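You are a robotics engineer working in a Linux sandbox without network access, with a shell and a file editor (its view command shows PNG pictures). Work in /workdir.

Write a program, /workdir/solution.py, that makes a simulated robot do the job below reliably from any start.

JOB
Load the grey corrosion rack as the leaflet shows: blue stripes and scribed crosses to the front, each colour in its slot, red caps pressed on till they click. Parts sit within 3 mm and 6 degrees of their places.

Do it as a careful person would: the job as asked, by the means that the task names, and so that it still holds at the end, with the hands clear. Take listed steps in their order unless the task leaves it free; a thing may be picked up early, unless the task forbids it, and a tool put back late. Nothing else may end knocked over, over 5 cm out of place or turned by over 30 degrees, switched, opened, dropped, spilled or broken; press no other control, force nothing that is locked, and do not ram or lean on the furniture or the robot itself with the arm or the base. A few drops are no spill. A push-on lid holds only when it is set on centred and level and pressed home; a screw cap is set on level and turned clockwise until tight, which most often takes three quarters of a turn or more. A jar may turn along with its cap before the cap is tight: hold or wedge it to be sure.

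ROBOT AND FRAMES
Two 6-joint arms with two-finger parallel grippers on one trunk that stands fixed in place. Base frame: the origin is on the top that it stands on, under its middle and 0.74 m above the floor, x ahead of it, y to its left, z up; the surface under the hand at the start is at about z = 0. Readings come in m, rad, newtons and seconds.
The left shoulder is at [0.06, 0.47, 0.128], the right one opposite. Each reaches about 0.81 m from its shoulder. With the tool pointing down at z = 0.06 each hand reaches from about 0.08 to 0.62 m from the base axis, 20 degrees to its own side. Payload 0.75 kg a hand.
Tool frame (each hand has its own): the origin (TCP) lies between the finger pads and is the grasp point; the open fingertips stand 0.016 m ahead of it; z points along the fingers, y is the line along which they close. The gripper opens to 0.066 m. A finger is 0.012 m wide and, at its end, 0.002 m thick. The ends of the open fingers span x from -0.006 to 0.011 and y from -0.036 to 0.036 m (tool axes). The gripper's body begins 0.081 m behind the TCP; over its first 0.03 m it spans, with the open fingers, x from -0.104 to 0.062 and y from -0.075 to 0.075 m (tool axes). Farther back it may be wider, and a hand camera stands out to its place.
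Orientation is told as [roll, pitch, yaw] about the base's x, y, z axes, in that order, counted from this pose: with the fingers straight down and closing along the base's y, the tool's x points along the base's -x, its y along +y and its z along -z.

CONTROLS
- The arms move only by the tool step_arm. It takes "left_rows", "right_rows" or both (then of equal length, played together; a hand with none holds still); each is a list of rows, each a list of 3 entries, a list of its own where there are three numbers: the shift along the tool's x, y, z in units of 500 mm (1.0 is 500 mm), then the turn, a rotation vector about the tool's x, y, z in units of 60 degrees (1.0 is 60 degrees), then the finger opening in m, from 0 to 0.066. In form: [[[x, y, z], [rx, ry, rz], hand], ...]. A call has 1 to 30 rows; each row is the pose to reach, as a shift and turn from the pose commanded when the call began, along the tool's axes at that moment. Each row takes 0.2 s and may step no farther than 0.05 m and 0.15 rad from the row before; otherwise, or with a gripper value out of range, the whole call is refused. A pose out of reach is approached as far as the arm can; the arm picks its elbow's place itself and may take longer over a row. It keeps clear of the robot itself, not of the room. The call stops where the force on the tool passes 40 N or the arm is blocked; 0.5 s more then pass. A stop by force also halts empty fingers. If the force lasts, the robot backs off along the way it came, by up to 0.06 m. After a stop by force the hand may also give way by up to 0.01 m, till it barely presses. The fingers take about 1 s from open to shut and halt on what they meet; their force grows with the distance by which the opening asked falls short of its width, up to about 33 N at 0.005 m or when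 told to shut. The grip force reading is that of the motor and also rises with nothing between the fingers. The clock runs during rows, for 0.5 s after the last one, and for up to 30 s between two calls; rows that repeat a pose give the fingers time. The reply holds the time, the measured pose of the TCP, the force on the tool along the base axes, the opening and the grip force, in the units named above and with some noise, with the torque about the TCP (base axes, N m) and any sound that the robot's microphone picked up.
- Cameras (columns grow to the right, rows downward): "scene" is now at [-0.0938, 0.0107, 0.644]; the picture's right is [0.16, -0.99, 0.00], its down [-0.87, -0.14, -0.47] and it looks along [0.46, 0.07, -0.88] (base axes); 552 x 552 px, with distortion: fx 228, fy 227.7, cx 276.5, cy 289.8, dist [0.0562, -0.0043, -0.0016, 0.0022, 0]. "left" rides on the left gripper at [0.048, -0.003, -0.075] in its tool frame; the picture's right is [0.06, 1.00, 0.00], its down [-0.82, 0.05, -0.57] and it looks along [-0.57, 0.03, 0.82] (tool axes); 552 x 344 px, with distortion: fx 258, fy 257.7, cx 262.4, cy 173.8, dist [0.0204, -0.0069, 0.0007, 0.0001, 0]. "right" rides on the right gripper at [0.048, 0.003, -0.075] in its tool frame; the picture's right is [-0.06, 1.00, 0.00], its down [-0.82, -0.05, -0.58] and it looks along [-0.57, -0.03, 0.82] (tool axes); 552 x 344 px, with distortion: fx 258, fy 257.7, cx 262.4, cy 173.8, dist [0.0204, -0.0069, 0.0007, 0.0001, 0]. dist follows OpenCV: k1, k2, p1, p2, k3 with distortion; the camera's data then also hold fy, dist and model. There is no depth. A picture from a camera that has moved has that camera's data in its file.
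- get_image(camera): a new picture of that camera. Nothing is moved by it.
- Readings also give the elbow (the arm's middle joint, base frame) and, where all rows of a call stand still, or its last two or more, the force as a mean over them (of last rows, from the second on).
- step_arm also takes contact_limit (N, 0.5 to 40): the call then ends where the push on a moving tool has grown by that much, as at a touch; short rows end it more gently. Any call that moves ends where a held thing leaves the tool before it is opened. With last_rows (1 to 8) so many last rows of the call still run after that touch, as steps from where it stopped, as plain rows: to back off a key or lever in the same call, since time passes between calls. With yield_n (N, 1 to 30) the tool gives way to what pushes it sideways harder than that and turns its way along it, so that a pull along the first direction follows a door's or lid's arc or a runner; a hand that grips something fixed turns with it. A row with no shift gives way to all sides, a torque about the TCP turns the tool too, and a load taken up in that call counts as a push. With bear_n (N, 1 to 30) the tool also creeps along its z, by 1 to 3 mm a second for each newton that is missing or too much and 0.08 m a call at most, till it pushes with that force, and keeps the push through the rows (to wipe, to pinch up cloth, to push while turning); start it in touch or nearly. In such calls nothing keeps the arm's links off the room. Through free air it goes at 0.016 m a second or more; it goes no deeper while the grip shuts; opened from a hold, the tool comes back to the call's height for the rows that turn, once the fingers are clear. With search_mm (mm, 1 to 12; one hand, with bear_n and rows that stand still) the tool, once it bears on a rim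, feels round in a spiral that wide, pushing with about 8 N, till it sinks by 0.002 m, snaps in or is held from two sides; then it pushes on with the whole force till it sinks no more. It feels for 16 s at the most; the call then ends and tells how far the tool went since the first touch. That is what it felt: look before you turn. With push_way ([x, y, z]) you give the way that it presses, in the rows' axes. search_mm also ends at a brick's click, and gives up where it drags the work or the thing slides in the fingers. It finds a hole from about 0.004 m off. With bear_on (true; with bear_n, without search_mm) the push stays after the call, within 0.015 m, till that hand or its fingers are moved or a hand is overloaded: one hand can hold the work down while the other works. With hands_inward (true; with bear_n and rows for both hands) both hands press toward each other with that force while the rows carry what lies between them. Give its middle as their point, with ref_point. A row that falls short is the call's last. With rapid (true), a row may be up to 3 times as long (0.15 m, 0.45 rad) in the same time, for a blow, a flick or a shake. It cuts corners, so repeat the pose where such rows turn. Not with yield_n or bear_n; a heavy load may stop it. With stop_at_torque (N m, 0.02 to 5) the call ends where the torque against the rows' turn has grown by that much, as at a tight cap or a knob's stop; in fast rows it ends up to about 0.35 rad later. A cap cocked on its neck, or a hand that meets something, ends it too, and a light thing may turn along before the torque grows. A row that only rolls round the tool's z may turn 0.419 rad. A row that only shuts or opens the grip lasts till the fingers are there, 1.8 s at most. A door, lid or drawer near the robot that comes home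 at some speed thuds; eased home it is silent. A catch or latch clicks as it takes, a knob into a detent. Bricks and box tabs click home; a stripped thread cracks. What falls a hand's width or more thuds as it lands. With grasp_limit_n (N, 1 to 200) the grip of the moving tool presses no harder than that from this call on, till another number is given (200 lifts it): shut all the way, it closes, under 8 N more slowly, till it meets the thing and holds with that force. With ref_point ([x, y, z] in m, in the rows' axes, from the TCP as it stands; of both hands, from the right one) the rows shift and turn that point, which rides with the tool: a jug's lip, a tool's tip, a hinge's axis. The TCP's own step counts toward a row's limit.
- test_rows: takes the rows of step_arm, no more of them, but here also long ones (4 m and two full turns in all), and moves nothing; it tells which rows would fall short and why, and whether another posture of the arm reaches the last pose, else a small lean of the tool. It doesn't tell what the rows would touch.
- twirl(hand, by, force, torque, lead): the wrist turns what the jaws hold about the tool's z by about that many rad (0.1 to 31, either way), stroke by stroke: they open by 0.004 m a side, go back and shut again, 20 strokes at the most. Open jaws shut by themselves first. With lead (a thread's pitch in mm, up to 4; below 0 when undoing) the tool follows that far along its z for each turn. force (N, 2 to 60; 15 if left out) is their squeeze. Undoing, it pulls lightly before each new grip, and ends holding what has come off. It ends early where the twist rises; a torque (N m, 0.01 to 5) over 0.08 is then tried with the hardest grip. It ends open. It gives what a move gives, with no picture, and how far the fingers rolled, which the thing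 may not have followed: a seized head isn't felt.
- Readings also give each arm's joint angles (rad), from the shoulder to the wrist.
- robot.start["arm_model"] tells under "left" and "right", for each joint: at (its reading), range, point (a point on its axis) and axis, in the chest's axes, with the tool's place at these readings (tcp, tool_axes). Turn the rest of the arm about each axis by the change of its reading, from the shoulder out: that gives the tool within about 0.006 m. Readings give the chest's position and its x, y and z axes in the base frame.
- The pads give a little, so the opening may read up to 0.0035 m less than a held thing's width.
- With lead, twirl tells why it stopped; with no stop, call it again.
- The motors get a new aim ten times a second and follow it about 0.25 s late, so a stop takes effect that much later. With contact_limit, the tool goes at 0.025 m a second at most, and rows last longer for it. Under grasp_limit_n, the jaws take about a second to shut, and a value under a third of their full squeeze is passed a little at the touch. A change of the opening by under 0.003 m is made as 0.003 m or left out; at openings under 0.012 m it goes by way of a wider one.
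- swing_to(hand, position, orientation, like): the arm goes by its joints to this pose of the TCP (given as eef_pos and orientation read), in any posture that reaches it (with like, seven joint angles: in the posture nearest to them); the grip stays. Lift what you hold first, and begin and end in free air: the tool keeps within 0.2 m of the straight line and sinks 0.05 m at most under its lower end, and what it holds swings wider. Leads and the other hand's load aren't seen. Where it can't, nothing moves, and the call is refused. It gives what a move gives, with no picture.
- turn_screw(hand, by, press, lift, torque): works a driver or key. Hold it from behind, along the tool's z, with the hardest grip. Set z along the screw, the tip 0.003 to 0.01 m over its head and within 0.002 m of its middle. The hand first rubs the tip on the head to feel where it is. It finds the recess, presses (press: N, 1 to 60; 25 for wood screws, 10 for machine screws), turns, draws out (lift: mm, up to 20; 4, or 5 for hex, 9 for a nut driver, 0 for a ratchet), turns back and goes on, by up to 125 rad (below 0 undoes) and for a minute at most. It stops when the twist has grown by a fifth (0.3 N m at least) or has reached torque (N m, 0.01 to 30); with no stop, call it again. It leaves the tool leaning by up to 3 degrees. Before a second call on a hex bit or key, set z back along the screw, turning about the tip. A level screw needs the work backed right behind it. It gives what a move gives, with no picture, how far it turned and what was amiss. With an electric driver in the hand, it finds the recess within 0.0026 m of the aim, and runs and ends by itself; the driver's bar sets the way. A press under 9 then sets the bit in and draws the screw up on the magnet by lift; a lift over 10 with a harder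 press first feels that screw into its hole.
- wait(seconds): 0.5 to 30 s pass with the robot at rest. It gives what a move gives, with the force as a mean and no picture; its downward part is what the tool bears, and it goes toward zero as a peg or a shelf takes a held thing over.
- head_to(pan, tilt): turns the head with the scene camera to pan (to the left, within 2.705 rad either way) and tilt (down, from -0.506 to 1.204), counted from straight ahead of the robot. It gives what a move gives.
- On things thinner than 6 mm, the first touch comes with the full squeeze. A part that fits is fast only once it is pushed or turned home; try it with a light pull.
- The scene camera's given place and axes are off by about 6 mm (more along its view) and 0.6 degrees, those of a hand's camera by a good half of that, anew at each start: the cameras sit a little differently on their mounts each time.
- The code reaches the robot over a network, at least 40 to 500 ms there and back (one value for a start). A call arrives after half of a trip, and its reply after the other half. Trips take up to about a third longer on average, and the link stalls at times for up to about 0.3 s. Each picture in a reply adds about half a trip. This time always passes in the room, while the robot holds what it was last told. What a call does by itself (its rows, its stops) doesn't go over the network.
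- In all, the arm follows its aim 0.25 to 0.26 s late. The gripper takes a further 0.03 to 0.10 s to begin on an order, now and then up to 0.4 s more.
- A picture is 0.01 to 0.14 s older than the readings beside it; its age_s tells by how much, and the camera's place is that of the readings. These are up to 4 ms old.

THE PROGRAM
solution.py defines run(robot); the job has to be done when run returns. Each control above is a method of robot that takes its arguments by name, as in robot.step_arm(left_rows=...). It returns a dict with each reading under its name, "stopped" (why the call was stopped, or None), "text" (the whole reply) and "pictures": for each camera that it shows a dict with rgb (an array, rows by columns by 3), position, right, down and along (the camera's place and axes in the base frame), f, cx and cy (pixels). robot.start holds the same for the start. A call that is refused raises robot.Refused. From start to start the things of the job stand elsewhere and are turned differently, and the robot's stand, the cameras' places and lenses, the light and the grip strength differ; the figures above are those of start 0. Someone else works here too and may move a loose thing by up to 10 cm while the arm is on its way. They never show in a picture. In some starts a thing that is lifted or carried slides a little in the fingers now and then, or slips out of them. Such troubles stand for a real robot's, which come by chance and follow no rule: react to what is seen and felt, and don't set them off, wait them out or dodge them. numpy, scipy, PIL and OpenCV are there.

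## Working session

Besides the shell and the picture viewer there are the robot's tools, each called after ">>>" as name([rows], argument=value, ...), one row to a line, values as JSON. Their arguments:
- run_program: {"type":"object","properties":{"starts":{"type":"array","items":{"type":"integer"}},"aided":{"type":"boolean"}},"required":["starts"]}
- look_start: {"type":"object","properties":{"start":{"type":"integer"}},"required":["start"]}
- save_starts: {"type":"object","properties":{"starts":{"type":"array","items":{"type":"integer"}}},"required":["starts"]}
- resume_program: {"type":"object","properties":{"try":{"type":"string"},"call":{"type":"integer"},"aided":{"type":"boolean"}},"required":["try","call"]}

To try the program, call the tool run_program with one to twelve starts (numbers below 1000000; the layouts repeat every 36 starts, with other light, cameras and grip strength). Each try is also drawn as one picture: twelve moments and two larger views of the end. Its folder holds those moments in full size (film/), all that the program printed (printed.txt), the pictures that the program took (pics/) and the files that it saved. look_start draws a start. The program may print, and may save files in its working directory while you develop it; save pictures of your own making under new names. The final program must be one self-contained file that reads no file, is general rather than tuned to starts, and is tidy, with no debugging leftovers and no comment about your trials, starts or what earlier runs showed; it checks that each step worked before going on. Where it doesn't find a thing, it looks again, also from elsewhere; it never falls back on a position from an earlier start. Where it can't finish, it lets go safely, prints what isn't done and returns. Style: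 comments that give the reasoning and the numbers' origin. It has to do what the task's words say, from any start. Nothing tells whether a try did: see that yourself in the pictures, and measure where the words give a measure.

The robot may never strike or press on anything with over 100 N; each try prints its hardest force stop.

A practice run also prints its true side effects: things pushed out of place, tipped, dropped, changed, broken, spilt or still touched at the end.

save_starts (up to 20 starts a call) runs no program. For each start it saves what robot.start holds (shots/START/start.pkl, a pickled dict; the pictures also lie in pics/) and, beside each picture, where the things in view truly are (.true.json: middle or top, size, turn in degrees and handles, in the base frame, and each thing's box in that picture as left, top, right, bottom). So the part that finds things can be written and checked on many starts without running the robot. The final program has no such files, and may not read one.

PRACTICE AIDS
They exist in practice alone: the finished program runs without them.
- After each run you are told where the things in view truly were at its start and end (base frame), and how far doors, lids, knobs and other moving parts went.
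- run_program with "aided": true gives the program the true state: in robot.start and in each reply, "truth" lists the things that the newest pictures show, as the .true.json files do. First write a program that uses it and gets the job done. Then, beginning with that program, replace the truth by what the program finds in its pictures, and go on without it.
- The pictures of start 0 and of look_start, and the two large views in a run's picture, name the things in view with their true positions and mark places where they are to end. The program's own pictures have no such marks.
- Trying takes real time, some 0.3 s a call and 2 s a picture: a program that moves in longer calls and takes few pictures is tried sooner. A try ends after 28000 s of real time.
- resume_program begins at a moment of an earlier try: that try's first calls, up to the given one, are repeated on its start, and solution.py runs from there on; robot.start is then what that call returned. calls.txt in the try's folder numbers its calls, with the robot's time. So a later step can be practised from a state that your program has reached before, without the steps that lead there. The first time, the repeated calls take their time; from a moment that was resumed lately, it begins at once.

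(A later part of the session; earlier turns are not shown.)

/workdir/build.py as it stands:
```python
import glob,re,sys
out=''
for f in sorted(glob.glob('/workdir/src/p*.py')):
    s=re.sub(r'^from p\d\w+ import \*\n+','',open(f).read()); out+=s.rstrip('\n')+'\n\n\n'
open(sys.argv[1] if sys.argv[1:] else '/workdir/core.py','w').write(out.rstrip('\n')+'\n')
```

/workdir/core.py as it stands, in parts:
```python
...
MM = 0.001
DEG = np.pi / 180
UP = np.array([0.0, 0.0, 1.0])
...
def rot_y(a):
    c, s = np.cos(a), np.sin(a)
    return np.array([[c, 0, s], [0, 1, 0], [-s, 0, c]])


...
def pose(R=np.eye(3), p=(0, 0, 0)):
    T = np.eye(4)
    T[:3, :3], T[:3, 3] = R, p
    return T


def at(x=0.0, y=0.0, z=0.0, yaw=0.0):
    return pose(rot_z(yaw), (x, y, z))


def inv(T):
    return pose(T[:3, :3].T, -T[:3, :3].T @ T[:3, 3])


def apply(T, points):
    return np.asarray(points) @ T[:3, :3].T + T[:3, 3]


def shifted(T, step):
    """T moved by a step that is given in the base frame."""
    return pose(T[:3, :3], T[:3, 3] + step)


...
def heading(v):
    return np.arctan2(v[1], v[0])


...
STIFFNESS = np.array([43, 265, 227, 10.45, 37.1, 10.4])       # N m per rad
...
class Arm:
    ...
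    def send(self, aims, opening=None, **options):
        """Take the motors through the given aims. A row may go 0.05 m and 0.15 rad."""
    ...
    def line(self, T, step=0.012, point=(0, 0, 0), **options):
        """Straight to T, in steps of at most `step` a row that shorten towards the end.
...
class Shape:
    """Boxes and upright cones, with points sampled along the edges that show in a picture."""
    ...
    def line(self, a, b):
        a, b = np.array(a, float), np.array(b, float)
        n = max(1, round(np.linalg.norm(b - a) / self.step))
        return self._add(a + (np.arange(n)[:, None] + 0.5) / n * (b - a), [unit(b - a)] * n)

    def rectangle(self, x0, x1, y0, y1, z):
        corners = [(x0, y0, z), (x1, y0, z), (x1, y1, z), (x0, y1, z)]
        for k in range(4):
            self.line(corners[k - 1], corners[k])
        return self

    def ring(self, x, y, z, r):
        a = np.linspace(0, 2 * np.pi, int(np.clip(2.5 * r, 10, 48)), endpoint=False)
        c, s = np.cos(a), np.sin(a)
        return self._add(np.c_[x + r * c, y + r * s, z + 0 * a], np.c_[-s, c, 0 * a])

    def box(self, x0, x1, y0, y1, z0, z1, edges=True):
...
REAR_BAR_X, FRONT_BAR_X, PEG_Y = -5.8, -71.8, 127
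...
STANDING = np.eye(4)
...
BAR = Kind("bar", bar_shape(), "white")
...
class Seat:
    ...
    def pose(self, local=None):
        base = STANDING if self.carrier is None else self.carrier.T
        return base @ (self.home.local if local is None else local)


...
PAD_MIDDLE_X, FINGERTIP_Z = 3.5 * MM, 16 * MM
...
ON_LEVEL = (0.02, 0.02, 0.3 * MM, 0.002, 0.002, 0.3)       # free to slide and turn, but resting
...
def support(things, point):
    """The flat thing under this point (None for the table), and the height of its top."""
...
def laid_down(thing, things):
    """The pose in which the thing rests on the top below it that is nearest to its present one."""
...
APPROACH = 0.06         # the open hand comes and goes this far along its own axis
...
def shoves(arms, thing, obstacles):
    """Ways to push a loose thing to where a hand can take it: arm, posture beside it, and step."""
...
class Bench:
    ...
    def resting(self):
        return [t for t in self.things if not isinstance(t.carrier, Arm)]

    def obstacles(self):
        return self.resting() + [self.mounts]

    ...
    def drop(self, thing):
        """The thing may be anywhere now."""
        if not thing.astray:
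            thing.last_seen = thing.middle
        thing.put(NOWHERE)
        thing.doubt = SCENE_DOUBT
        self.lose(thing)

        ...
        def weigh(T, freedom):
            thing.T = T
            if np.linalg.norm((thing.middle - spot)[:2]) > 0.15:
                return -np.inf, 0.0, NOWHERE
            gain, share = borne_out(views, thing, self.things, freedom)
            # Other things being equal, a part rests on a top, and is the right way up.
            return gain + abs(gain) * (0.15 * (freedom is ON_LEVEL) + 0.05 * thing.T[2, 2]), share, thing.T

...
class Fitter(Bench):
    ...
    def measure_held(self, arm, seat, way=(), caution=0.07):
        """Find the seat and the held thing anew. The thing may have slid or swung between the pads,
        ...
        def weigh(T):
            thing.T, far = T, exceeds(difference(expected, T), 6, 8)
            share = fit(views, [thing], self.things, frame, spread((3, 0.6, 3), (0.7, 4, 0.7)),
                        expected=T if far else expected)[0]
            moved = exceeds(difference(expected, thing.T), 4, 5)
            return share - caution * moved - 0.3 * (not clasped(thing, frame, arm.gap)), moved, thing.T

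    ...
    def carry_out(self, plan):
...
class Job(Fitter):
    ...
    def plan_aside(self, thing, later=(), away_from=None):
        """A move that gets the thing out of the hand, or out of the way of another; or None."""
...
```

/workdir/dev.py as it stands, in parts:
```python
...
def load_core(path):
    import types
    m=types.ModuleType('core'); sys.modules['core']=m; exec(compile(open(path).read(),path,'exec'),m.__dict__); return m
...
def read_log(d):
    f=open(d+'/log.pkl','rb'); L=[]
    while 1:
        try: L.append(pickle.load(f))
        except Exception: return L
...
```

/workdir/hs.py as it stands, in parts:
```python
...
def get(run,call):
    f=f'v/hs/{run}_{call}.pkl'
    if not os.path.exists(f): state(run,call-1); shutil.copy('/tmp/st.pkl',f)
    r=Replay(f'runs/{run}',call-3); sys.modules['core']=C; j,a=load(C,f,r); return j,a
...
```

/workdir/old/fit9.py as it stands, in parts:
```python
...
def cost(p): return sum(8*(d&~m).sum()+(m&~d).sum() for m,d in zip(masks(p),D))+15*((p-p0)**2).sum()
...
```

View /workdir/v/a.png

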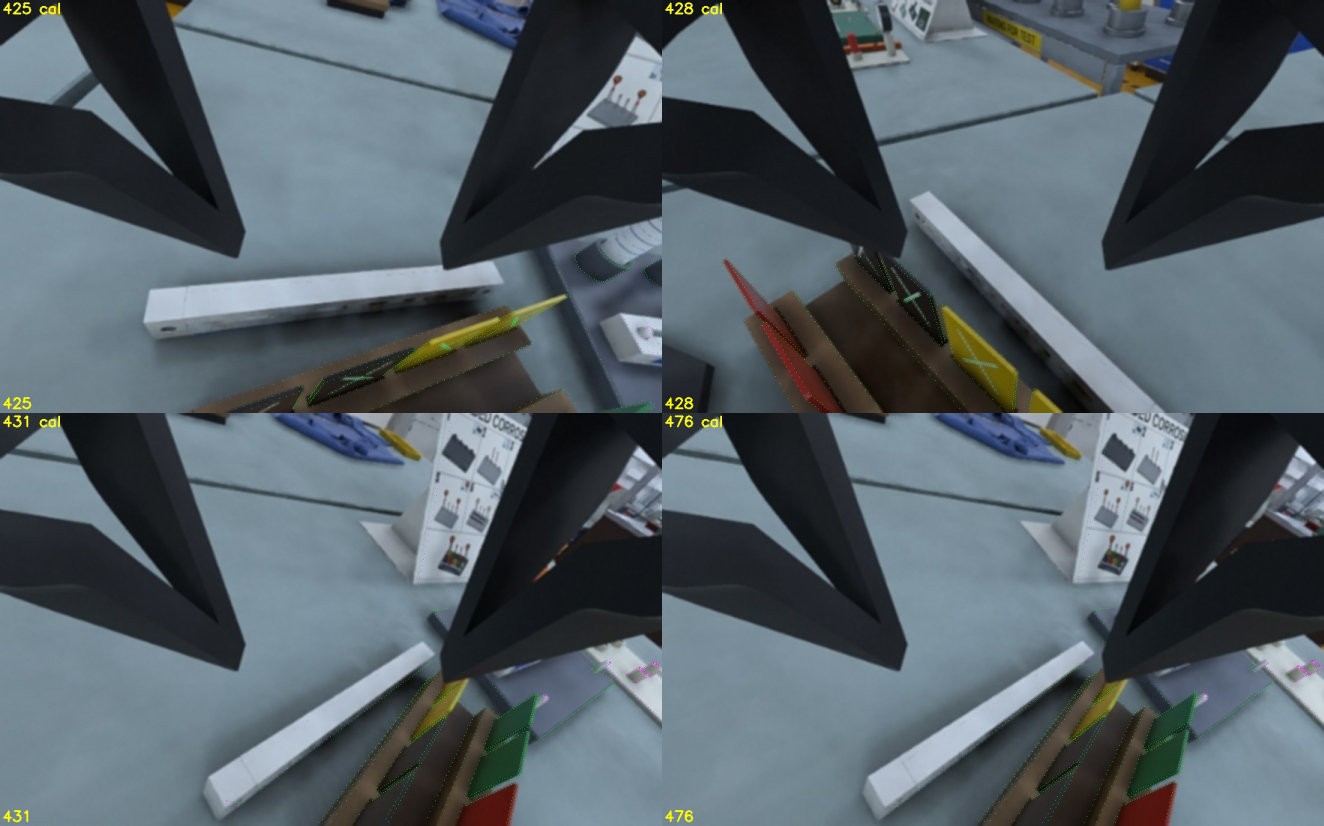

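```bash
cd /workdir && sed -n 1,112p src/p6_plan.py; sed -n 158,320p src/p5_find.py
```

```text
from p5_find import *


# ----------------------------------------------------------------------------------------------
# Planning: grasps, postures and ways that keep clear of everything
# ----------------------------------------------------------------------------------------------

# Least room kept round the fingers and round the rest of the arm in slow, straight moves, and
# round everything on the way between places. The arm follows a straight line to about 1.5 mm.
FINGER_ROOM, BODY_ROOM, TRAVEL_ROOM = 1.5 * MM, 4 * MM, 18 * MM
APPROACH = 0.06         # the open hand comes and goes this far along its own axis

CEILING = 0.36          # high enough to carry anything over the loaded rack
CAMERA = np.array([0.048, 0, -0.0745])
SIGHT = np.array([-np.sin(20 * DEG), 0, np.cos(20 * DEG)])     # the fingers hide least this way

SHOVE_GAP = 0.014       # the fingertips come down this far beside a thing that they are to push

# A comfortable plan costs 0 to 4. One that is not easy is compared with going by way of another
# seat, an awkward one also with setting the part down in between; the second move is a detour.
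EASY, AWKWARD, HARDEST, DETOUR = 5.0, 10.0, 18.0, 3.0

# A way to hold a kind: its width there, the squeeze (N), the points of it that may lie between the
# pads (y, z), how far beyond the TCP, the room on each side of it for the open fingers, the hand's
# slant against its axis, the headings of that slant and the hand's spins (degrees), and a cost.
# Earlier choices are preferred.
Grip = namedtuple("Grip", "width force points depths plays slants headings spins cost",
                  defaults=[range(0, 91, 15), [0], [0, 180], 0.0])
GRIPS = {
    ROD: [Grip(12, 25, [(0, 64), (0, 52)], [4, 12], [9, 4]),
          Grip(12, 25, [(0, 75), (0, 34), (0, 14)], [12], [9, 3], [90, 75], cost=4)],      # by an end
    CAP: [Grip(15, 16, [(0, 11), (0, 6)], [7, 10, 13], [7, 3.5]),
          Grip(20, 12, [(0, 10)], [11, 13], [6, 3], [90], spins=[90, -90], cost=4)],       # by its ends
    TUBE: [Grip(24, 20, [(0, 80), (0, 60)], [4, 8], [9, 4]),
           Grip(24, 20, [(0, 92), (0, 40), (0, 15)], [10], [9, 3], [90, 75], cost=4)],     # by an end
    FUNNEL: [Grip(54, 12, [(0, 67)], [2, 9], [6], range(0, 76, 15)),
             Grip(8, 15, [(0, 23)], [9, 12], [8, 4], [75, 90, 105], cost=4)],              # by its spout
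    BAR: [Grip(31, 33, [(0, 13), (30, 13), (-30, 13)], [6, 10, 13], [9, 4], [0, 10, 20, 30, 40, 48], [90, -90])],
    PANEL: [Grip(2, 33, [(0, 62), (12, 62), (-12, 62)], [4, 10], [13, 7], range(0, 51, 10), [90, -90]),
            Grip(50, 25, [(0, 62), (0, 52)], [12, 17], [7, 4], [90, 75, 60], [0, 180], cost=5)],   # by its edges
}

# Masses (kg), from how far the arm sinks under them; the other parts are too light to matter.
MASS = {ROD: 0.03, TUBE: 0.02, BAR: 0.17, PANEL: 0.02}

# How far a part can slide down between the pads and still be held: from the fingertips to its top.
SLIDE = {ROD: 0.044, TUBE: 0.034, CAP: 0.022, FUNNEL: 0.022, BAR: 0.022, PANEL: 0.026}

Grasp = namedtuple("Grasp", "cost local opening grip")      # local: the thing in the tool frame
Station = namedtuple("Station", "cost q place")             # where the fingers close or open
Plan = namedtuple("Plan", "cost arm thing grasp pick seat put")


class Room:
    """The things as obstacles, as they stand at this moment. Their heights are not in doubt."""

    def __init__(self, things, floor=0.0):
        self.things, self.floor = things, floor
        self.backs = [inv(thing.T) for thing in things]
        corners = [apply(thing.T, thing.shape.corners) for thing in things]
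        self.low = np.array([c.min(0) - thing.doubt for c, thing in zip(corners, things)])
        self.high = np.array([c.max(0) + thing.doubt * (1 - UP) for c, thing in zip(corners, things)])

    def gap(self, points, most):
        """The least distance of the points from anything, if under `most`."""
        least = min(most, points[:, 2].min() - self.floor)
        low, high = self.low - most, self.high + most
        for k in np.flatnonzero(((low < points.max(0)) & (high > points.min(0))).all(1)):
            near, thing = points[((points > low[k]) & (points < high[k])).all(1)], self.things[k]
            if len(near):
                raised = near + UP * min(thing.doubt, 2 * MM)
                beside = thing.shape.distance(apply(self.backs[k], raised)) - thing.doubt
                least = min(least, np.maximum(beside, near[:, 2] - self.high[k, 2]).min())
        return least

    def spare(self, arm, q, opening, most, held=None):
        """How much more than the least room the arm has at q; below 0 if too little."""
        parts = arm_parts(arm, q, opening)[:4]
        if held:
            parts.append((held.kind, parts[2][1] @ held.local))
        for (kind, T), room in zip(parts, (FINGER_ROOM, FINGER_ROOM, BODY_ROOM, BODY_ROOM, 0)):
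            most = self.gap(apply(T, kind.skin), most + room) - room
            if most < 0:
                break
        return most

    def free(self, arm, q):
        """Is there room to travel, also for a held thing that has slid down unnoticed?"""
        if arm.held:
            slid = apply(arm.true_pose(q) @ arm.held.local, arm.held.kind.skin) - UP * SLIDE[arm.held.kind]
            if self.gap(slid, 2 * MM) < 1 * MM:
                return False
        return self.spare(arm, q, arm.gap, TRAVEL_ROOM, arm.held) > TRAVEL_ROOM - 1e-6

    def allows(self, arm, a, b):
        """Is the straight way in joint space free? It is tried about every 4 cm."""
        count = int(np.abs(b - a) @ (0.6, 0.6, 0.45, 0.2, 0.25, 0.15) / 0.04) + 3
        return all(self.free(arm, q) for q in np.linspace(a, b, count)[1:-1])

    def hidden(self, points, eye):
        return np.any([thing.shape.hides(apply(back, points), apply(back, eye))
                       for thing, back in zip(self.things, self.backs)], 0)


def strain(q):
    """Cost of a posture: a stretched or folded elbow and a straight wrist make fine moves hard."""
    if q[2] < 0.55 or abs(q[4]) < 0.2:
        return np.inf
    over = np.array([(1.0 - q[2]) / 0.3, (q[2] - 2.6) / 0.15, (0.45 - abs(q[4])) / 0.15,
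                     (q[4] - 2.0) / 0.15]).clip(0)
    return over @ over + 0.15 * q[3] ** 2 + 0.05 * q[5] ** 2 + 1.0 * (q[4] < 0)

    uv, ahead = (view.project((p[every] - kind.shape.middle) @ turns.transpose(0, 2, 1) + middles[:, None])
                 .reshape(len(turns), -1, 2) for p in (points, points + MM * tangents))
    (dx, dy), (c, s) = (ahead - uv).T, view.lookup(view.evidence(None, blur)[..., :2], uv).T * view.sees(uv).T
    found = (c * (dy * dy - dx * dx) - 2 * s * dx * dy) / (np.hypot(dx, dy) + 1e-6)
    return found.mean(0) * np.linalg.norm(view.eye - middles, axis=1) / (MM * view.focal[0])


def locate(views, thing, things, spot, homes, reach=0.05):
    """Poses in which a part may have come to lie: in any way within reach of the spot, or caught
    askew at one of these homes. The pictures vote for the cells of a grid by colour. Random poses
    then climb to where their outline lies on edges and the area they show gathers the most votes."""
    others, shape, random = [t for t in things if t is not thing], thing.shape, np.random.default_rng(0)
    cell = (reach + shape.radius) / 32
    corner, size = np.r_[spot[:2] - 32 * cell, 0], (65, 65, int((max(spot[2], 0.05) + shape.radius) / cell) + 5)
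    points = corner + cell * np.indices(size).reshape(3, -1).T
    inside = np.any([t.shape.distance(apply(inv(t.T), points)) < -3 * MM for t in others
                     if np.linalg.norm(t.middle - spot) < t.shape.radius + 0.2] + [points[:, 2] < 0], 0)
    grids = [np.where(inside, -0.5, votes(view, thing, others, points) if thing.kind in VIVID else 0.0) for view in views]
    grids = [gaussian_filter(grid.reshape(size), 0.5) for grid in grids]
    views = [view.without_edges(others) for view in views]
    skin = random.permutation(thing.kind.skin)[:60]
    normals = np.array([shape.distance(skin + d) - shape.distance(skin - d) for d in np.eye(3) * 3 * MM]).T
    normals = np.array([(1, 0, 0) if thing.kind is PANEL else unit(normal) for normal in normals])
    skin = 0.95 * (skin - shape.middle)

    def score(turns, middles, blur):
        cells, total = (skin @ turns.transpose(0, 2, 1) + middles[:, None] - corner) / cell, 0
        for view, grid in zip(views, grids):
            way = ((view.eye - middles)[:, None] @ turns)[:, 0]
            area = np.abs(way @ normals.T) / np.linalg.norm(way, axis=1)[:, None]
            total = total + VOTE_WEIGHT * (map_coordinates(grid, cells.T, order=1, cval=-1).T * area).mean(1)
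            total += outlined(view, thing.kind, turns, middles, blur)
        return total

    def climb(turns, middles):
        for blur, longest in ((5, 0.4), (3, 0.2), (2, 0.1)):
            scores = score(turns, middles, blur)
            for _ in range(25):
                kept = np.argsort(-scores)[:np.clip(len(scores) * 24 // 25, 150, 2500)]
                turns, middles, scores = turns[kept], middles[kept], scores[kept]
                steps = random.normal(0, longest, (2, len(middles), 3)) * 0.15 ** random.random((2, len(middles), 1))
                tried = Rotation.from_rotvec(steps[0]).as_matrix() @ turns, middles + steps[1] * shape.radius / 2
                new = score(*tried, blur)
                better = new > scores
                turns[better], middles[better], scores[better] = tried[0][better], tried[1][better], new[better]
        for _ in range(4):
            k = scores.argmax()
            # The outline is much the same with the part turned end over end, or back to front.
            yield from (pose(turns[k] * flip, middles[k]) @ at(*-shape.middle) for flip in FLIPS[:4 - 2 * thing.kind.turned])
            scores[(np.linalg.norm(middles - middles[k], axis=1) < 0.1 * shape.radius)
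                   & (np.abs(turns[:, :, 2] @ turns[k][:, 2]) > 0.99)] = -np.inf

    chance = (sum(grids).ravel().clip(0) ** 4 + 1e-3) * ~inside * np.exp(-(((points - spot) / reach) ** 2).sum(1) / 2)
    middles = points[random.choice(len(points), 10000, p=chance / chance.sum())]
    found = list(climb(Rotation.random(len(middles), random_state=0).as_matrix(), middles))
    for home in homes:
        if np.linalg.norm((home[:3, 3] - spot)[:2]) < 2 * reach:
            tilts = random.normal(0, {PANEL: (0.5, 0.1, 0.05), BAR: 0.07}.get(thing.kind, 0.3), (800, 3))
            turns = home[:3, :3] @ Rotation.from_rotvec(tilts).as_matrix()
            found += climb(turns, home[:3, 3] + turns @ shape.middle + random.uniform(0, 0.02, (800, 1)) * UP)
    return found


def borne_out(views, thing, things, freedom):
    """Fit a part's pose and tell how well the pictures bear it out: by how many more of its edge
    points are found than missed, which a mostly hidden pose cannot win, and by their share."""
    others = [t for t in things if t is not thing]
    share = fit(views, [thing], things, at(*thing.middle), freedom, (6, 4, 3, 2, 1.5, 1.5))[0]
    if thing.kind in (ROD, TUBE) and abs(thing.T[2, 2]) < 0.5:
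        # Edges that run on past its ends belong to something longer.
        beyond = [Thing(thing.kind, thing.T @ at(z=way * thing.shape.radius)) for way in (1.8, -1.8)]
        share -= max(0.25, *(fit(views, [t], others, t.T, spread(0.5, 0.5), [1.5])[0] for t in beyond)) - 0.25
    if thing.kind in VIVID:
        share *= min(1, np.median([coverage(view, thing, others) for view in views]) / 0.5)
    share *= np.sort([plausibility(view, thing, others, True) for view in views])[-2:].mean()
    share *= apply(thing.T, thing.shape.corners)[:, 2].min() > -4 * MM
    return (share - 0.45) * (sum(len(view.edges_of(thing, things)[0]) for view in views) + 5), share


def unspun(T):
    """A round part's pose with its y axis level, which the grasps for it count on."""
    return T @ at(yaw=heading(T[2, :3]) + np.pi)


def laid_down(thing, things):
    """The pose in which the thing rests on the top below it that is nearest to its present one."""
    T = unspun(thing.T) if thing.kind.turned else thing.T
    rest = max(thing.kind.rests, key=lambda rest: rest[2, :3] @ T[2, :3])
    turn = Rotation.align_vectors([T[2, :3]], [rest[2, :3]])[0].as_matrix()
    height = support(things, thing.middle)[1] + apply(rest, thing.shape.middle)[2]
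    return pose(T[:3, :3] @ turn, (*thing.middle[:2], height)) @ at(*-thing.shape.middle)


def sample(view, image, thing, points, others):
    """Mean of the image at those points of the thing (mm) that show; nan if too few do."""
    points = apply(thing.T, np.array(points) * MM)
    uv = view.project(points)
    shown = view.sees(uv)
    for other in others:
        back = inv(other.T)
        shown &= ~other.shape.hides(apply(back, points), apply(back, view.eye))
    return view.lookup(image, uv)[shown].mean(0) if shown.mean() > 0.3 else np.nan


def read_stripe(view, bar, others):
    """Turn the bar's frame so that the blue stripe is at its front. If the face towards the camera
    is plain, the stripe is on the other one."""
    side = np.sign(apply(inv(bar.T), view.eye)[0])
    blue = sample(view, view.colours["blue"], bar, [(16 * side, y, 13) for y in range(-100, 101, 5)], others)
    if not (abs(unit(view.eye - bar.middle) @ bar.T[:3, 0]) > 0.2 and abs(blue - 0.35) > 0.15):
        return False
    if (blue > 0.35) != (side < 0):
        bar.T = bar.T @ at(0.8 * MM, yaw=np.pi)
    return True


def plain_spots(x):
    """Points (mm) on this face of a panel's upper half that are well clear of the cross."""
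    return [(x, y, z) for y, z in (*product((-4, 0, 4), (60, 65, 70)), *product((-20, -16, 16, 20), (42, 45, 48)))]


def crossed(view, panel, others, x=-1):
    """Above 0 if this face of the panel shows the cross, below 0 if it is plain, nan if the picture
    cannot tell. The cross is the only thing on a panel that has much blue in it."""
    if x * unit(view.eye - panel.middle) @ panel.T[:3, 0] < 0.25:
        return np.nan
    cross = [(x, 0.73 * s * d, 46.5 + d) for s, d in product((1, -1), range(-16, 17, 2))]
    blue, others = cv2.dilate(view.rgb[..., 2], np.ones((3, 3))), others + view.limbs
    return sample(view, blue, panel, cross, others) / sample(view, blue, panel, plain_spots(x), others) - 1.25


def orient(views, panel, things):
    """Four poses of a panel have the same outline; take the one that agrees with its cross."""
    centred, results = panel.T @ at(*panel.shape.middle), []
    for flip in FLIPS:
        panel.T = centred @ pose(np.diag(flip)) @ at(*-panel.shape.middle)
        evidence = np.nansum([crossed(view, panel, things) for view in views])
        results.append((evidence + 0.02 * panel.T[2, 2] + 0.01 * min(flip), panel.T))
    panel.T = max(results, key=lambda result: result[0])[1]


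def read_panel(view, panel, others):
    """Read a standing panel's colour, and turn its frame so that the cross is at its front."""
    x = np.sign(apply(inv(panel.T), view.eye)[0])
    shares = [sample(view, view.colours[name], panel, plain_spots(x), others) for name in PANEL_COLOURS]
    cross = crossed(view, panel, others, x)
    if not np.max(shares) > 0.4 or np.isnan(cross):
        return False
    panel.colour = PANEL_COLOURS[np.argmax(shares)]
    if (cross > 0) != (x < 0):
        panel.T = panel.T @ at(yaw=np.pi)
    return True
```

```bash
cd /workdir && ls *.py *.sh | tr '\n' ' '; echo; cat mo.sh; cat mo.py | head -50; head -5 smoke.py tp.py
```

```text
al.py bq.py bs.py build.py bv.py cal.py capv.py coll.py core.py crop.py dev.py e2.py ed.py hq.py hs.py hz.py inj.py ins.py jl.py jl2.py lay.py lf.py loc.py mh.py mkinj.sh mklay.py mo.py mo.sh mont.py ovw.sh ovz.py pa.py q.py q2.py q3.py res.py rp.py shw.py smoke.py solution.py sv.py t.py t27.py tc.py td.py tips.py tp.py tpa.sh tr.sh 
#!/bin/bash
python mo.py "$@" | sed -E 's/ +/ /g; s/\[ /[/; s/\. /  /g; s/ +/ /g; s/ x / /; s/ panel//' | cut -c1-120
"""Benchmark of make_out on the first look after each drop. mo.py build | mo.py [filter...] [-v]"""
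from rp import *
import re,multiprocessing as mp
def build(run):
    d=f'runs/{run}'; O=load_core(d+'/core_used.py'); O.print=lambda *a:None; out=[]
    tr=open(d+'/trace.txt').read().split('\n'); cks=sorted(int(f[-8:-4]) for f in glob.glob(d+'/ck*.pkl')); L=read_log(d)
    last=0; rec=None; seen=set()
    for l in tr:
        if 'RECOVER' in l: rec=int(l.split()[0]); seen=set()
        m=re.search(r'^\s*(\d+)\s+\d+\s+make_out (.*?) (\d\.\d\d) \[(.*?)\]',l)
        if m:
            n=int(m[1]); name=m[2]
            if name not in seen and rec and n-rec<30 and len(seen)==0:
                calls=[]
                for k in range(n,rec,-1):
                    if L[k][0]=='get_image':
                        if L[k][1]['camera']=='scene' or len(calls)==3: break
                        calls.insert(0,k)
                out.append((run,rec,calls,name,float(m[3]),np.array(m[4].split(),float)))
            seen.add(name)
    return out
def case(c):
    run,rec,calls,name,s0,p0=c; d=f'runs/{run}'; r=Replay(d,0); L=r.L
    j,a=load(C,f'{d}/ck{rec:04d}.pkl',r); V=[]
    for arm in j.arms:
        if arm.held and str(arm.held)==name: j.drop(arm.held); arm.held=None
    t=next((t for t in j.lost if str(t)==name),None)
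    if t is None: return None
    j.drop(t)
    for call in calls:
        r.n=call-1; rep=[e[2] for e in L[:call] if isinstance(e[2],dict) and 'left_eef_pos' in e[2]][-1]
        for arm in j.arms: arm.read(rep)
        V.append(j.picture(next(a for a in j.arms if a.hand==L[call][1]['camera'])))
    r.L=None; return j,V,t,np.r_[t.last_seen[:2],min(t.last_seen[2],.05)]
def get(i):
    f=f'/tmp/mo/{i}.pkl'; return load(C,f)
def one(i):
    c=CASES[i]
    if not os.path.exists(f'/tmp/mo/{i}.pkl'): return '',[]
    j,V,t,spot=get(i); t0=time.time(); s=j.make_out(V,t,spot); p=t.middle*1e3
    txt=f'{i:2d} {c[0][2:].replace("_start","/"):5s} {c[3]:12s} {c[4]:.2f}->{s:.2f} {str(p.round()):20s} {t.T[:3,2].round(2).tolist()} x{t.T[:3,0].round(1).tolist() if t.kind is C.PANEL else ""} {"seat" if t.seat else ""} {"askew" if t.askew else ""} moved {np.linalg.norm(p-c[5]):.0f} {time.time()-t0:.0f}s'
    h=70 if t.kind is not C.BAR else 140
    return txt,[cv2.resize(zoom(v,j.things,t.middle if s else spot,h,3 if h<100 else 2,only=[t],lab=f'{i}'),(270,270),interpolation=cv2.INTER_AREA) for v in V]+[np.zeros((270,270,3),np.uint8)]*(3-len(V))
if sys.argv[1:2]==['build']:
    os.makedirs('/tmp/mo',exist_ok=True); CASES=pickle.load(open('v/mo.pkl','rb')) if os.path.exists('v/mo.pkl') else []
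    new=[c for run in sys.argv[2:] for c in build(run)]; sys.modules['core']=C
    for c in new:
        x=case(c)
        if x:
            for v in x[1]: v.layers={}
==> smoke.py <==
"""replay a run with the present code and instrumentation till it diverges"""
from dev import *
d=os.path.abspath('runs/'+sys.argv[1]); C=load_core('/workdir/core.py'); os.makedirs('/tmp/smoke',exist_ok=True); os.chdir('/tmp/smoke')
r=Replay(d); G['out']=open('trace.txt','w'); instrument(C,r); C.print=lambda *a:T('PRINT',*a)
try: C.run(r)

==> tp.py <==
"""Offline planning test on saved start pictures with an ideal arm (no close looks)."""
from dev import *
C=load_core(os.environ.get('CORE','core.py'))
class Fake:
    n=0;clock=0
```

```bash
cd /workdir && cp core.py /tmp/core_topedges.py && python pa.py <<'E'
@@ 3
    shape = Shape(4).box(-14.6, 15.4, -138, 138, 0, 22, edges=False)
    shape.rectangle(-14.6, 15.4, -138, 138, 22).ring(0, PEG_Y, 22, 4.5).ring(0, -PEG_Y, 22, 4.5)
====
    shape = Shape(4).box(-14.6, 15.4, -138, 138, 0, 22).ring(0, PEG_Y, 22, 4.5).ring(0, -PEG_Y, 22, 4.5)
@@ 3
class Kind:
====
def rolled(roll):
    """Pose of a bar that is rolled about its length, with its lowest edge on the top below."""
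    T = pose(rot_y(roll * DEG)) @ at(*-BAR.shape.middle)
    return shifted(T, -UP * apply(T, BAR.shape.corners)[:, 2].min())


class Kind:
@@ 5
def sample(view, image, thing, points, others):
====
def on_its_sides(T, things):
    """The poses of a bar at T if it has rolled onto one of its sides."""
    middle = apply(T, BAR.shape.middle)
    spot = at(*middle[:2], support(things, middle)[1], heading(T[:3, 1]) - np.pi / 2)
    return [spot @ rolled(roll) for roll in (90, -90)]


def sample(view, image, thing, points, others):
@@ 7
        results += [weigh(T, ON_LEVEL) for T in (*resting, laid_down(thing, self.things))]
====
        resting.append(laid_down(thing, self.things))
        if thing.kind is BAR:
            resting += [side for T in resting for side in on_its_sides(T, self.things)]
        results += [weigh(T, ON_LEVEL) for T in resting]
@@ 6
# slant against its axis, the headings of that slant and the hand's spins (degrees), and a cost.
# Earlier choices are preferred.
Grip = namedtuple("Grip", "width force points depths plays slants headings spins cost",
                  defaults=[range(0, 91, 15), [0], [0, 180], 0.0])
====
# slant against its axis, the headings of that slant and the hand's spins (degrees), a cost, and
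# the pose of the part for which all this is told. Earlier choices are preferred.
Grip = namedtuple("Grip", "width force points depths plays slants headings spins cost rest",
                  defaults=[range(0, 91, 15), [0], [0, 180], 0.0, STANDING])
@@ 6
[0, 10, 20, 30, 40, 48], [90, -90])],
====
[0, 10, 20, 30, 40, 48], [90, -90]),
          *(Grip(22, 33, [(0, 21), (30, 21), (-30, 21)], [8, 11], [7, 4], [0, 20, 40], [90, -90], rest=rolled(roll))
            for roll in (90, -90))],                                                       # fallen on its side
@@ 6
                local = at(PAD_MIDDLE_X, 0, depth * MM) @ inv(tool)
====
                local = at(PAD_MIDDLE_X, 0, depth * MM) @ inv(tool) @ grip.rest
@@ 9
        found = []
        for x, y in product(np.arange(0.16, 0.55, 0.04), np.arange(-0.4, 0.41, 0.04)):
====
        if kind is BAR and abs(thing.T[2, 0]) > 0.5:
            # A bar that lay on its side is stood on an edge; it falls onto its base from under 54 degrees.
            rests = [rolled(-40 * np.sign(thing.T[2, 0]))]
        found = []
        for x, y in product(np.arange(0.16, 0.55, 0.04), np.arange(-0.4, 0.41, 0.04)):
@@ 9
            options = list(shoves(self.arms, thing, self.obstacles()))
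====
            plan = thing.kind is BAR and abs(thing.T[2, 0]) > 0.5 and self.plan_aside(thing)
            if plan:
                return self.carry_out(plan)
            options = list(shoves(self.arms, thing, self.obstacles()))
@@ 9
        """No hand can take any part for this seat, so push a loose one to where a hand can."""
====
        """No hand can bring any part to this seat, so right a loose one or push it to a better place."""
@@ 9
                if mishap:
====
                if mishap or self.lost:
@@ 9
        mishap = bool(self.lost)
====
        mishap = False
@@ 8
        arm.line(arm.T @ at(z=-APPROACH), rest=False)

    def watch(
====
        if thing.kind is BAR and abs(thing.T[2, 0]) > 0.5:
            self.drop(thing)
        arm.line(arm.T @ at(z=-APPROACH), rest=False)

    def watch(
@@ 8
        for force in (10, 16, 22, 27, 32):
            aim = rest + J[:3].T @ (-force * UP) / STIFFNESS - drift
            arm.send(list(np.linspace(last, aim, 4)[1:]))
            cap.clicked = arm.clicked
            if cap.clicked:
====
        for force in (10, 16, 22, 26, 29, 32):
            aim = rest + J[:3].T @ (-force * UP) / STIFFNESS - drift
            try:
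                arm.send(list(np.linspace(last, aim, 4)[1:]))
            finally:
                cap.clicked = arm.clicked       # the click counts even if the push ends in a stop
            if cap.clicked:
E
cat > bh.py <<'E'
"""at-home bar measures (true offset is within 0.5 mm) with the given core"""
from hs import *
import re
np.set_printoptions(precision=1,suppress=True,linewidth=200,sign=' ')
if len(sys.argv)>1:
    import rp,hs
    C=hs.C=rp.C=load_core(sys.argv[1])
E=[]
for run,call in [('024_start9',350),('024_start9',379),('024_start9',416),('028_start22',399),('028_start22',437),('028_start22',467),('024_start13',366),('024_start13',394),('024_start13',423),('024_start35',363),('024_start35',390),('024_start35',448),('024_start7',364),('024_start7',392),('024_start7',456)]:
    j,(arm,seat)=get(run,call); t=arm.held; j.measure_held(arm,seat); F=[(0,.127,0),(0,-.127,0)]
    E.append((C.apply(C.inv(seat.pose())@t.T,F)-F).ravel()*1e3)
E=np.array(E); print(E.T); print('mean',E.mean(0),'rms',np.sqrt((E**2).mean(0)))
E
python bh.py /tmp/core_topedges.py > v/bh0.txt & python bh.py; wait; cat v/bh0.txt
```

```text
[[ 0.2  0.4 -0.4  0.6 -0.1 -1.2  1.7  0.4  0.9  0.3  0.8 -1.3  1.1 -0.5  0.5]
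 [-0.   0.1 -0.2 -0.4  0.1 -1.4 -0.7 -0.6  0.   0.6 -0.3 -0.5  0.3 -0.7  0.4]
 [ 1.5  0.8  1.1  0.7  0.7  0.6  0.5  2.3  1.   2.5  0.8  1.2  2.5  1.6  2.4]
 [ 0.1 -0.4  0.   0.7  0.1  0.5  1.7 -0.   1.2  0.2  0.3  0.3  1.1 -0.  -0.4]
 [-0.   0.1 -0.2 -0.4  0.1 -1.4 -0.7 -0.6  0.   0.6 -0.3 -0.5  0.3 -0.7  0.5]
 [ 1.1  0.7  0.5  0.8  2.2  0.4  0.6  2.2  1.1  2.2  2.1  0.8  1.6  2.6 -0.1]]
mean [ 0.2 -0.2  1.4  0.4 -0.2  1.3] rms [ 0.8  0.6  1.5  0.7  0.6  1.5]
[[ 0.2  0.6 -0.5  0.6 -0.  -1.1  1.8  0.5  0.8  0.4  0.9 -1.3  1.1 -0.5  0.5]
 [ 0.   0.2 -0.4 -0.3  0.2 -1.4 -0.5 -0.6 -0.1  0.6 -0.3 -0.6  0.3 -1.3  0.4]
 [ 1.5  0.7  1.1  0.7  0.7  0.8  0.5  2.3  1.   2.6  0.8  1.2  2.6  1.7  2.3]
 [ 0.1  0.2  0.2  0.7  0.2  0.5  1.7 -0.   1.4  0.3  0.3  0.3  1.1  0.  -0.4]
 [ 0.   0.2 -0.4 -0.3  0.2 -1.3 -0.5 -0.6 -0.1  0.6 -0.3 -0.6  0.3 -1.3  0.4]
 [ 1.1  2.4  0.6  0.8  2.3  0.5  0.7  2.3  1.   2.2  2.2  0.7  1.6  2.5 -0. ]]
mean [ 0.3 -0.3  1.4  0.4 -0.3  1.4] rms [ 0.8  0.6  1.5  0.7  0.6  1.6]
```

```bash
cd /workdir && python mo.py build 029_start0 | tail -2; ./mo.sh bar -v 2>&1 | tail -22
```

```text
81
 6 5/14 bar 0.57->0.76 [183 44 13.] [0.02, -0.0, 1.0] moved 8 12s
 7 5/14 bar 0.41->0.64 [253 -122 38.] [-0.03, 0.04, 1.0] moved 37 17s
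12 5/15 bar 0.83->0.87 [374 388 11.] [-0.0, 0.0, 1.0] moved 9 12s
22 5/16 bar 0.81->0.85 [490 350 11.] [-0.0, 0.0, 1.0] moved 1 11s
30 5/17 bar 0.73->0.87 [504 217 11.] [-0.0, 0.0, 1.0] moved 60 11s
38 5/18 bar 0.91->0.87 [573 343 11.] [-0.0, -0.0, 1.0] moved 1 10s
39 5/18 bar 0.93->0.85 [442 305 11.] [0.0, 0.0, 1.0] moved 1 11s
48 5/19 bar 0.95->0.84 [550 239 13.] [-0.07, 0.02, 1.0] moved 1 10s
56 5/20 bar 0.46->0.83 [285 -113 63.] [-0.02, -0.0, 1.0] seat askew moved 26 18s
66 5/21 bar 0.43->0.81 [458 223 15.] [0.95, -0.31, -0.0] moved 25 12s
67 5/21 bar 0.38->0.71 [454 219 20.] [-0.26, 0.09, 0.96] moved 13 12s
68 5/21 bar 0.45->0.70 [452 214 20.] [-0.27, 0.07, 0.96] moved 24 12s
76 9/0 bar 0.86->0.77 [375 459 12.] [-0.0, -0.0, 1.0] moved 0 10s
77 9/0 bar 0.90->0.82 [362 461 15.] [0.97, 0.23, -0.0] moved 24 12s
78 9/0 bar 0.91->0.79 [363 460 15.] [0.97, 0.23, -0.0] moved 23 11s
79 9/0 bar 0.93->0.76 [362 463 15.] [-0.97, -0.24, -0.0] moved 16 10s
80 9/0 bar 0.94->0.74 [362 463 15.] [-0.97, -0.23, -0.0] moved 16 10s
```

```bash
cd /workdir && python - <<'E'
import dev,cv2,numpy as np
L=dev.read_log('runs/029_start0')
def im(k): return cv2.imdecode(list(L[k][2]['pictures'].values())[0]['rgb'],1)[::-1,::-1,::-1]
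a=cv2.resize(im(425)[200:310,110:430],None,fx=4,fy=4,interpolation=cv2.INTER_CUBIC)
b=cv2.resize(im(428)[150:344,170:490],None,fx=4,fy=4,interpolation=cv2.INTER_CUBIC)
cv2.imwrite('v/a.png',cv2.resize(np.vstack([a,b]),None,fx=.8,fy=.8))
E
```

```text
(no output)
```

View /workdir/v/a.png

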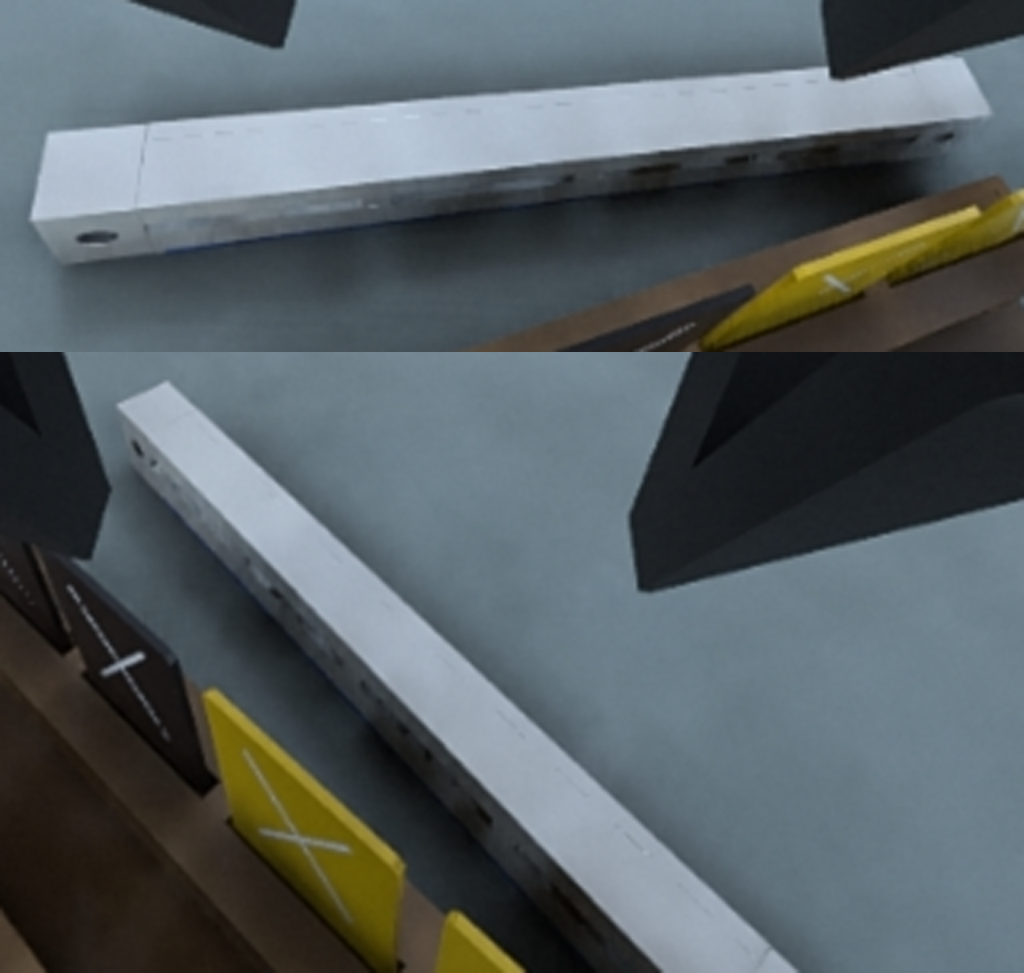

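```bash
cd /workdir && wc -l src/* core.py && cat mo.sh && ls runs | tail -20
```

```text
      0 src/__pycache__
    180 src/p1_geometry.py
    183 src/p2_arm.py
    391 src/p3_things.py
    270 src/p4_vision.py
    316 src/p5_find.py
    330 src/p6_plan.py
    547 src/p7_bench.py
    375 src/p8_job.py
    272 src/p9_job.py
   2856 core.py
   5720 totalwc: src/__pycache__: Is a directory
```

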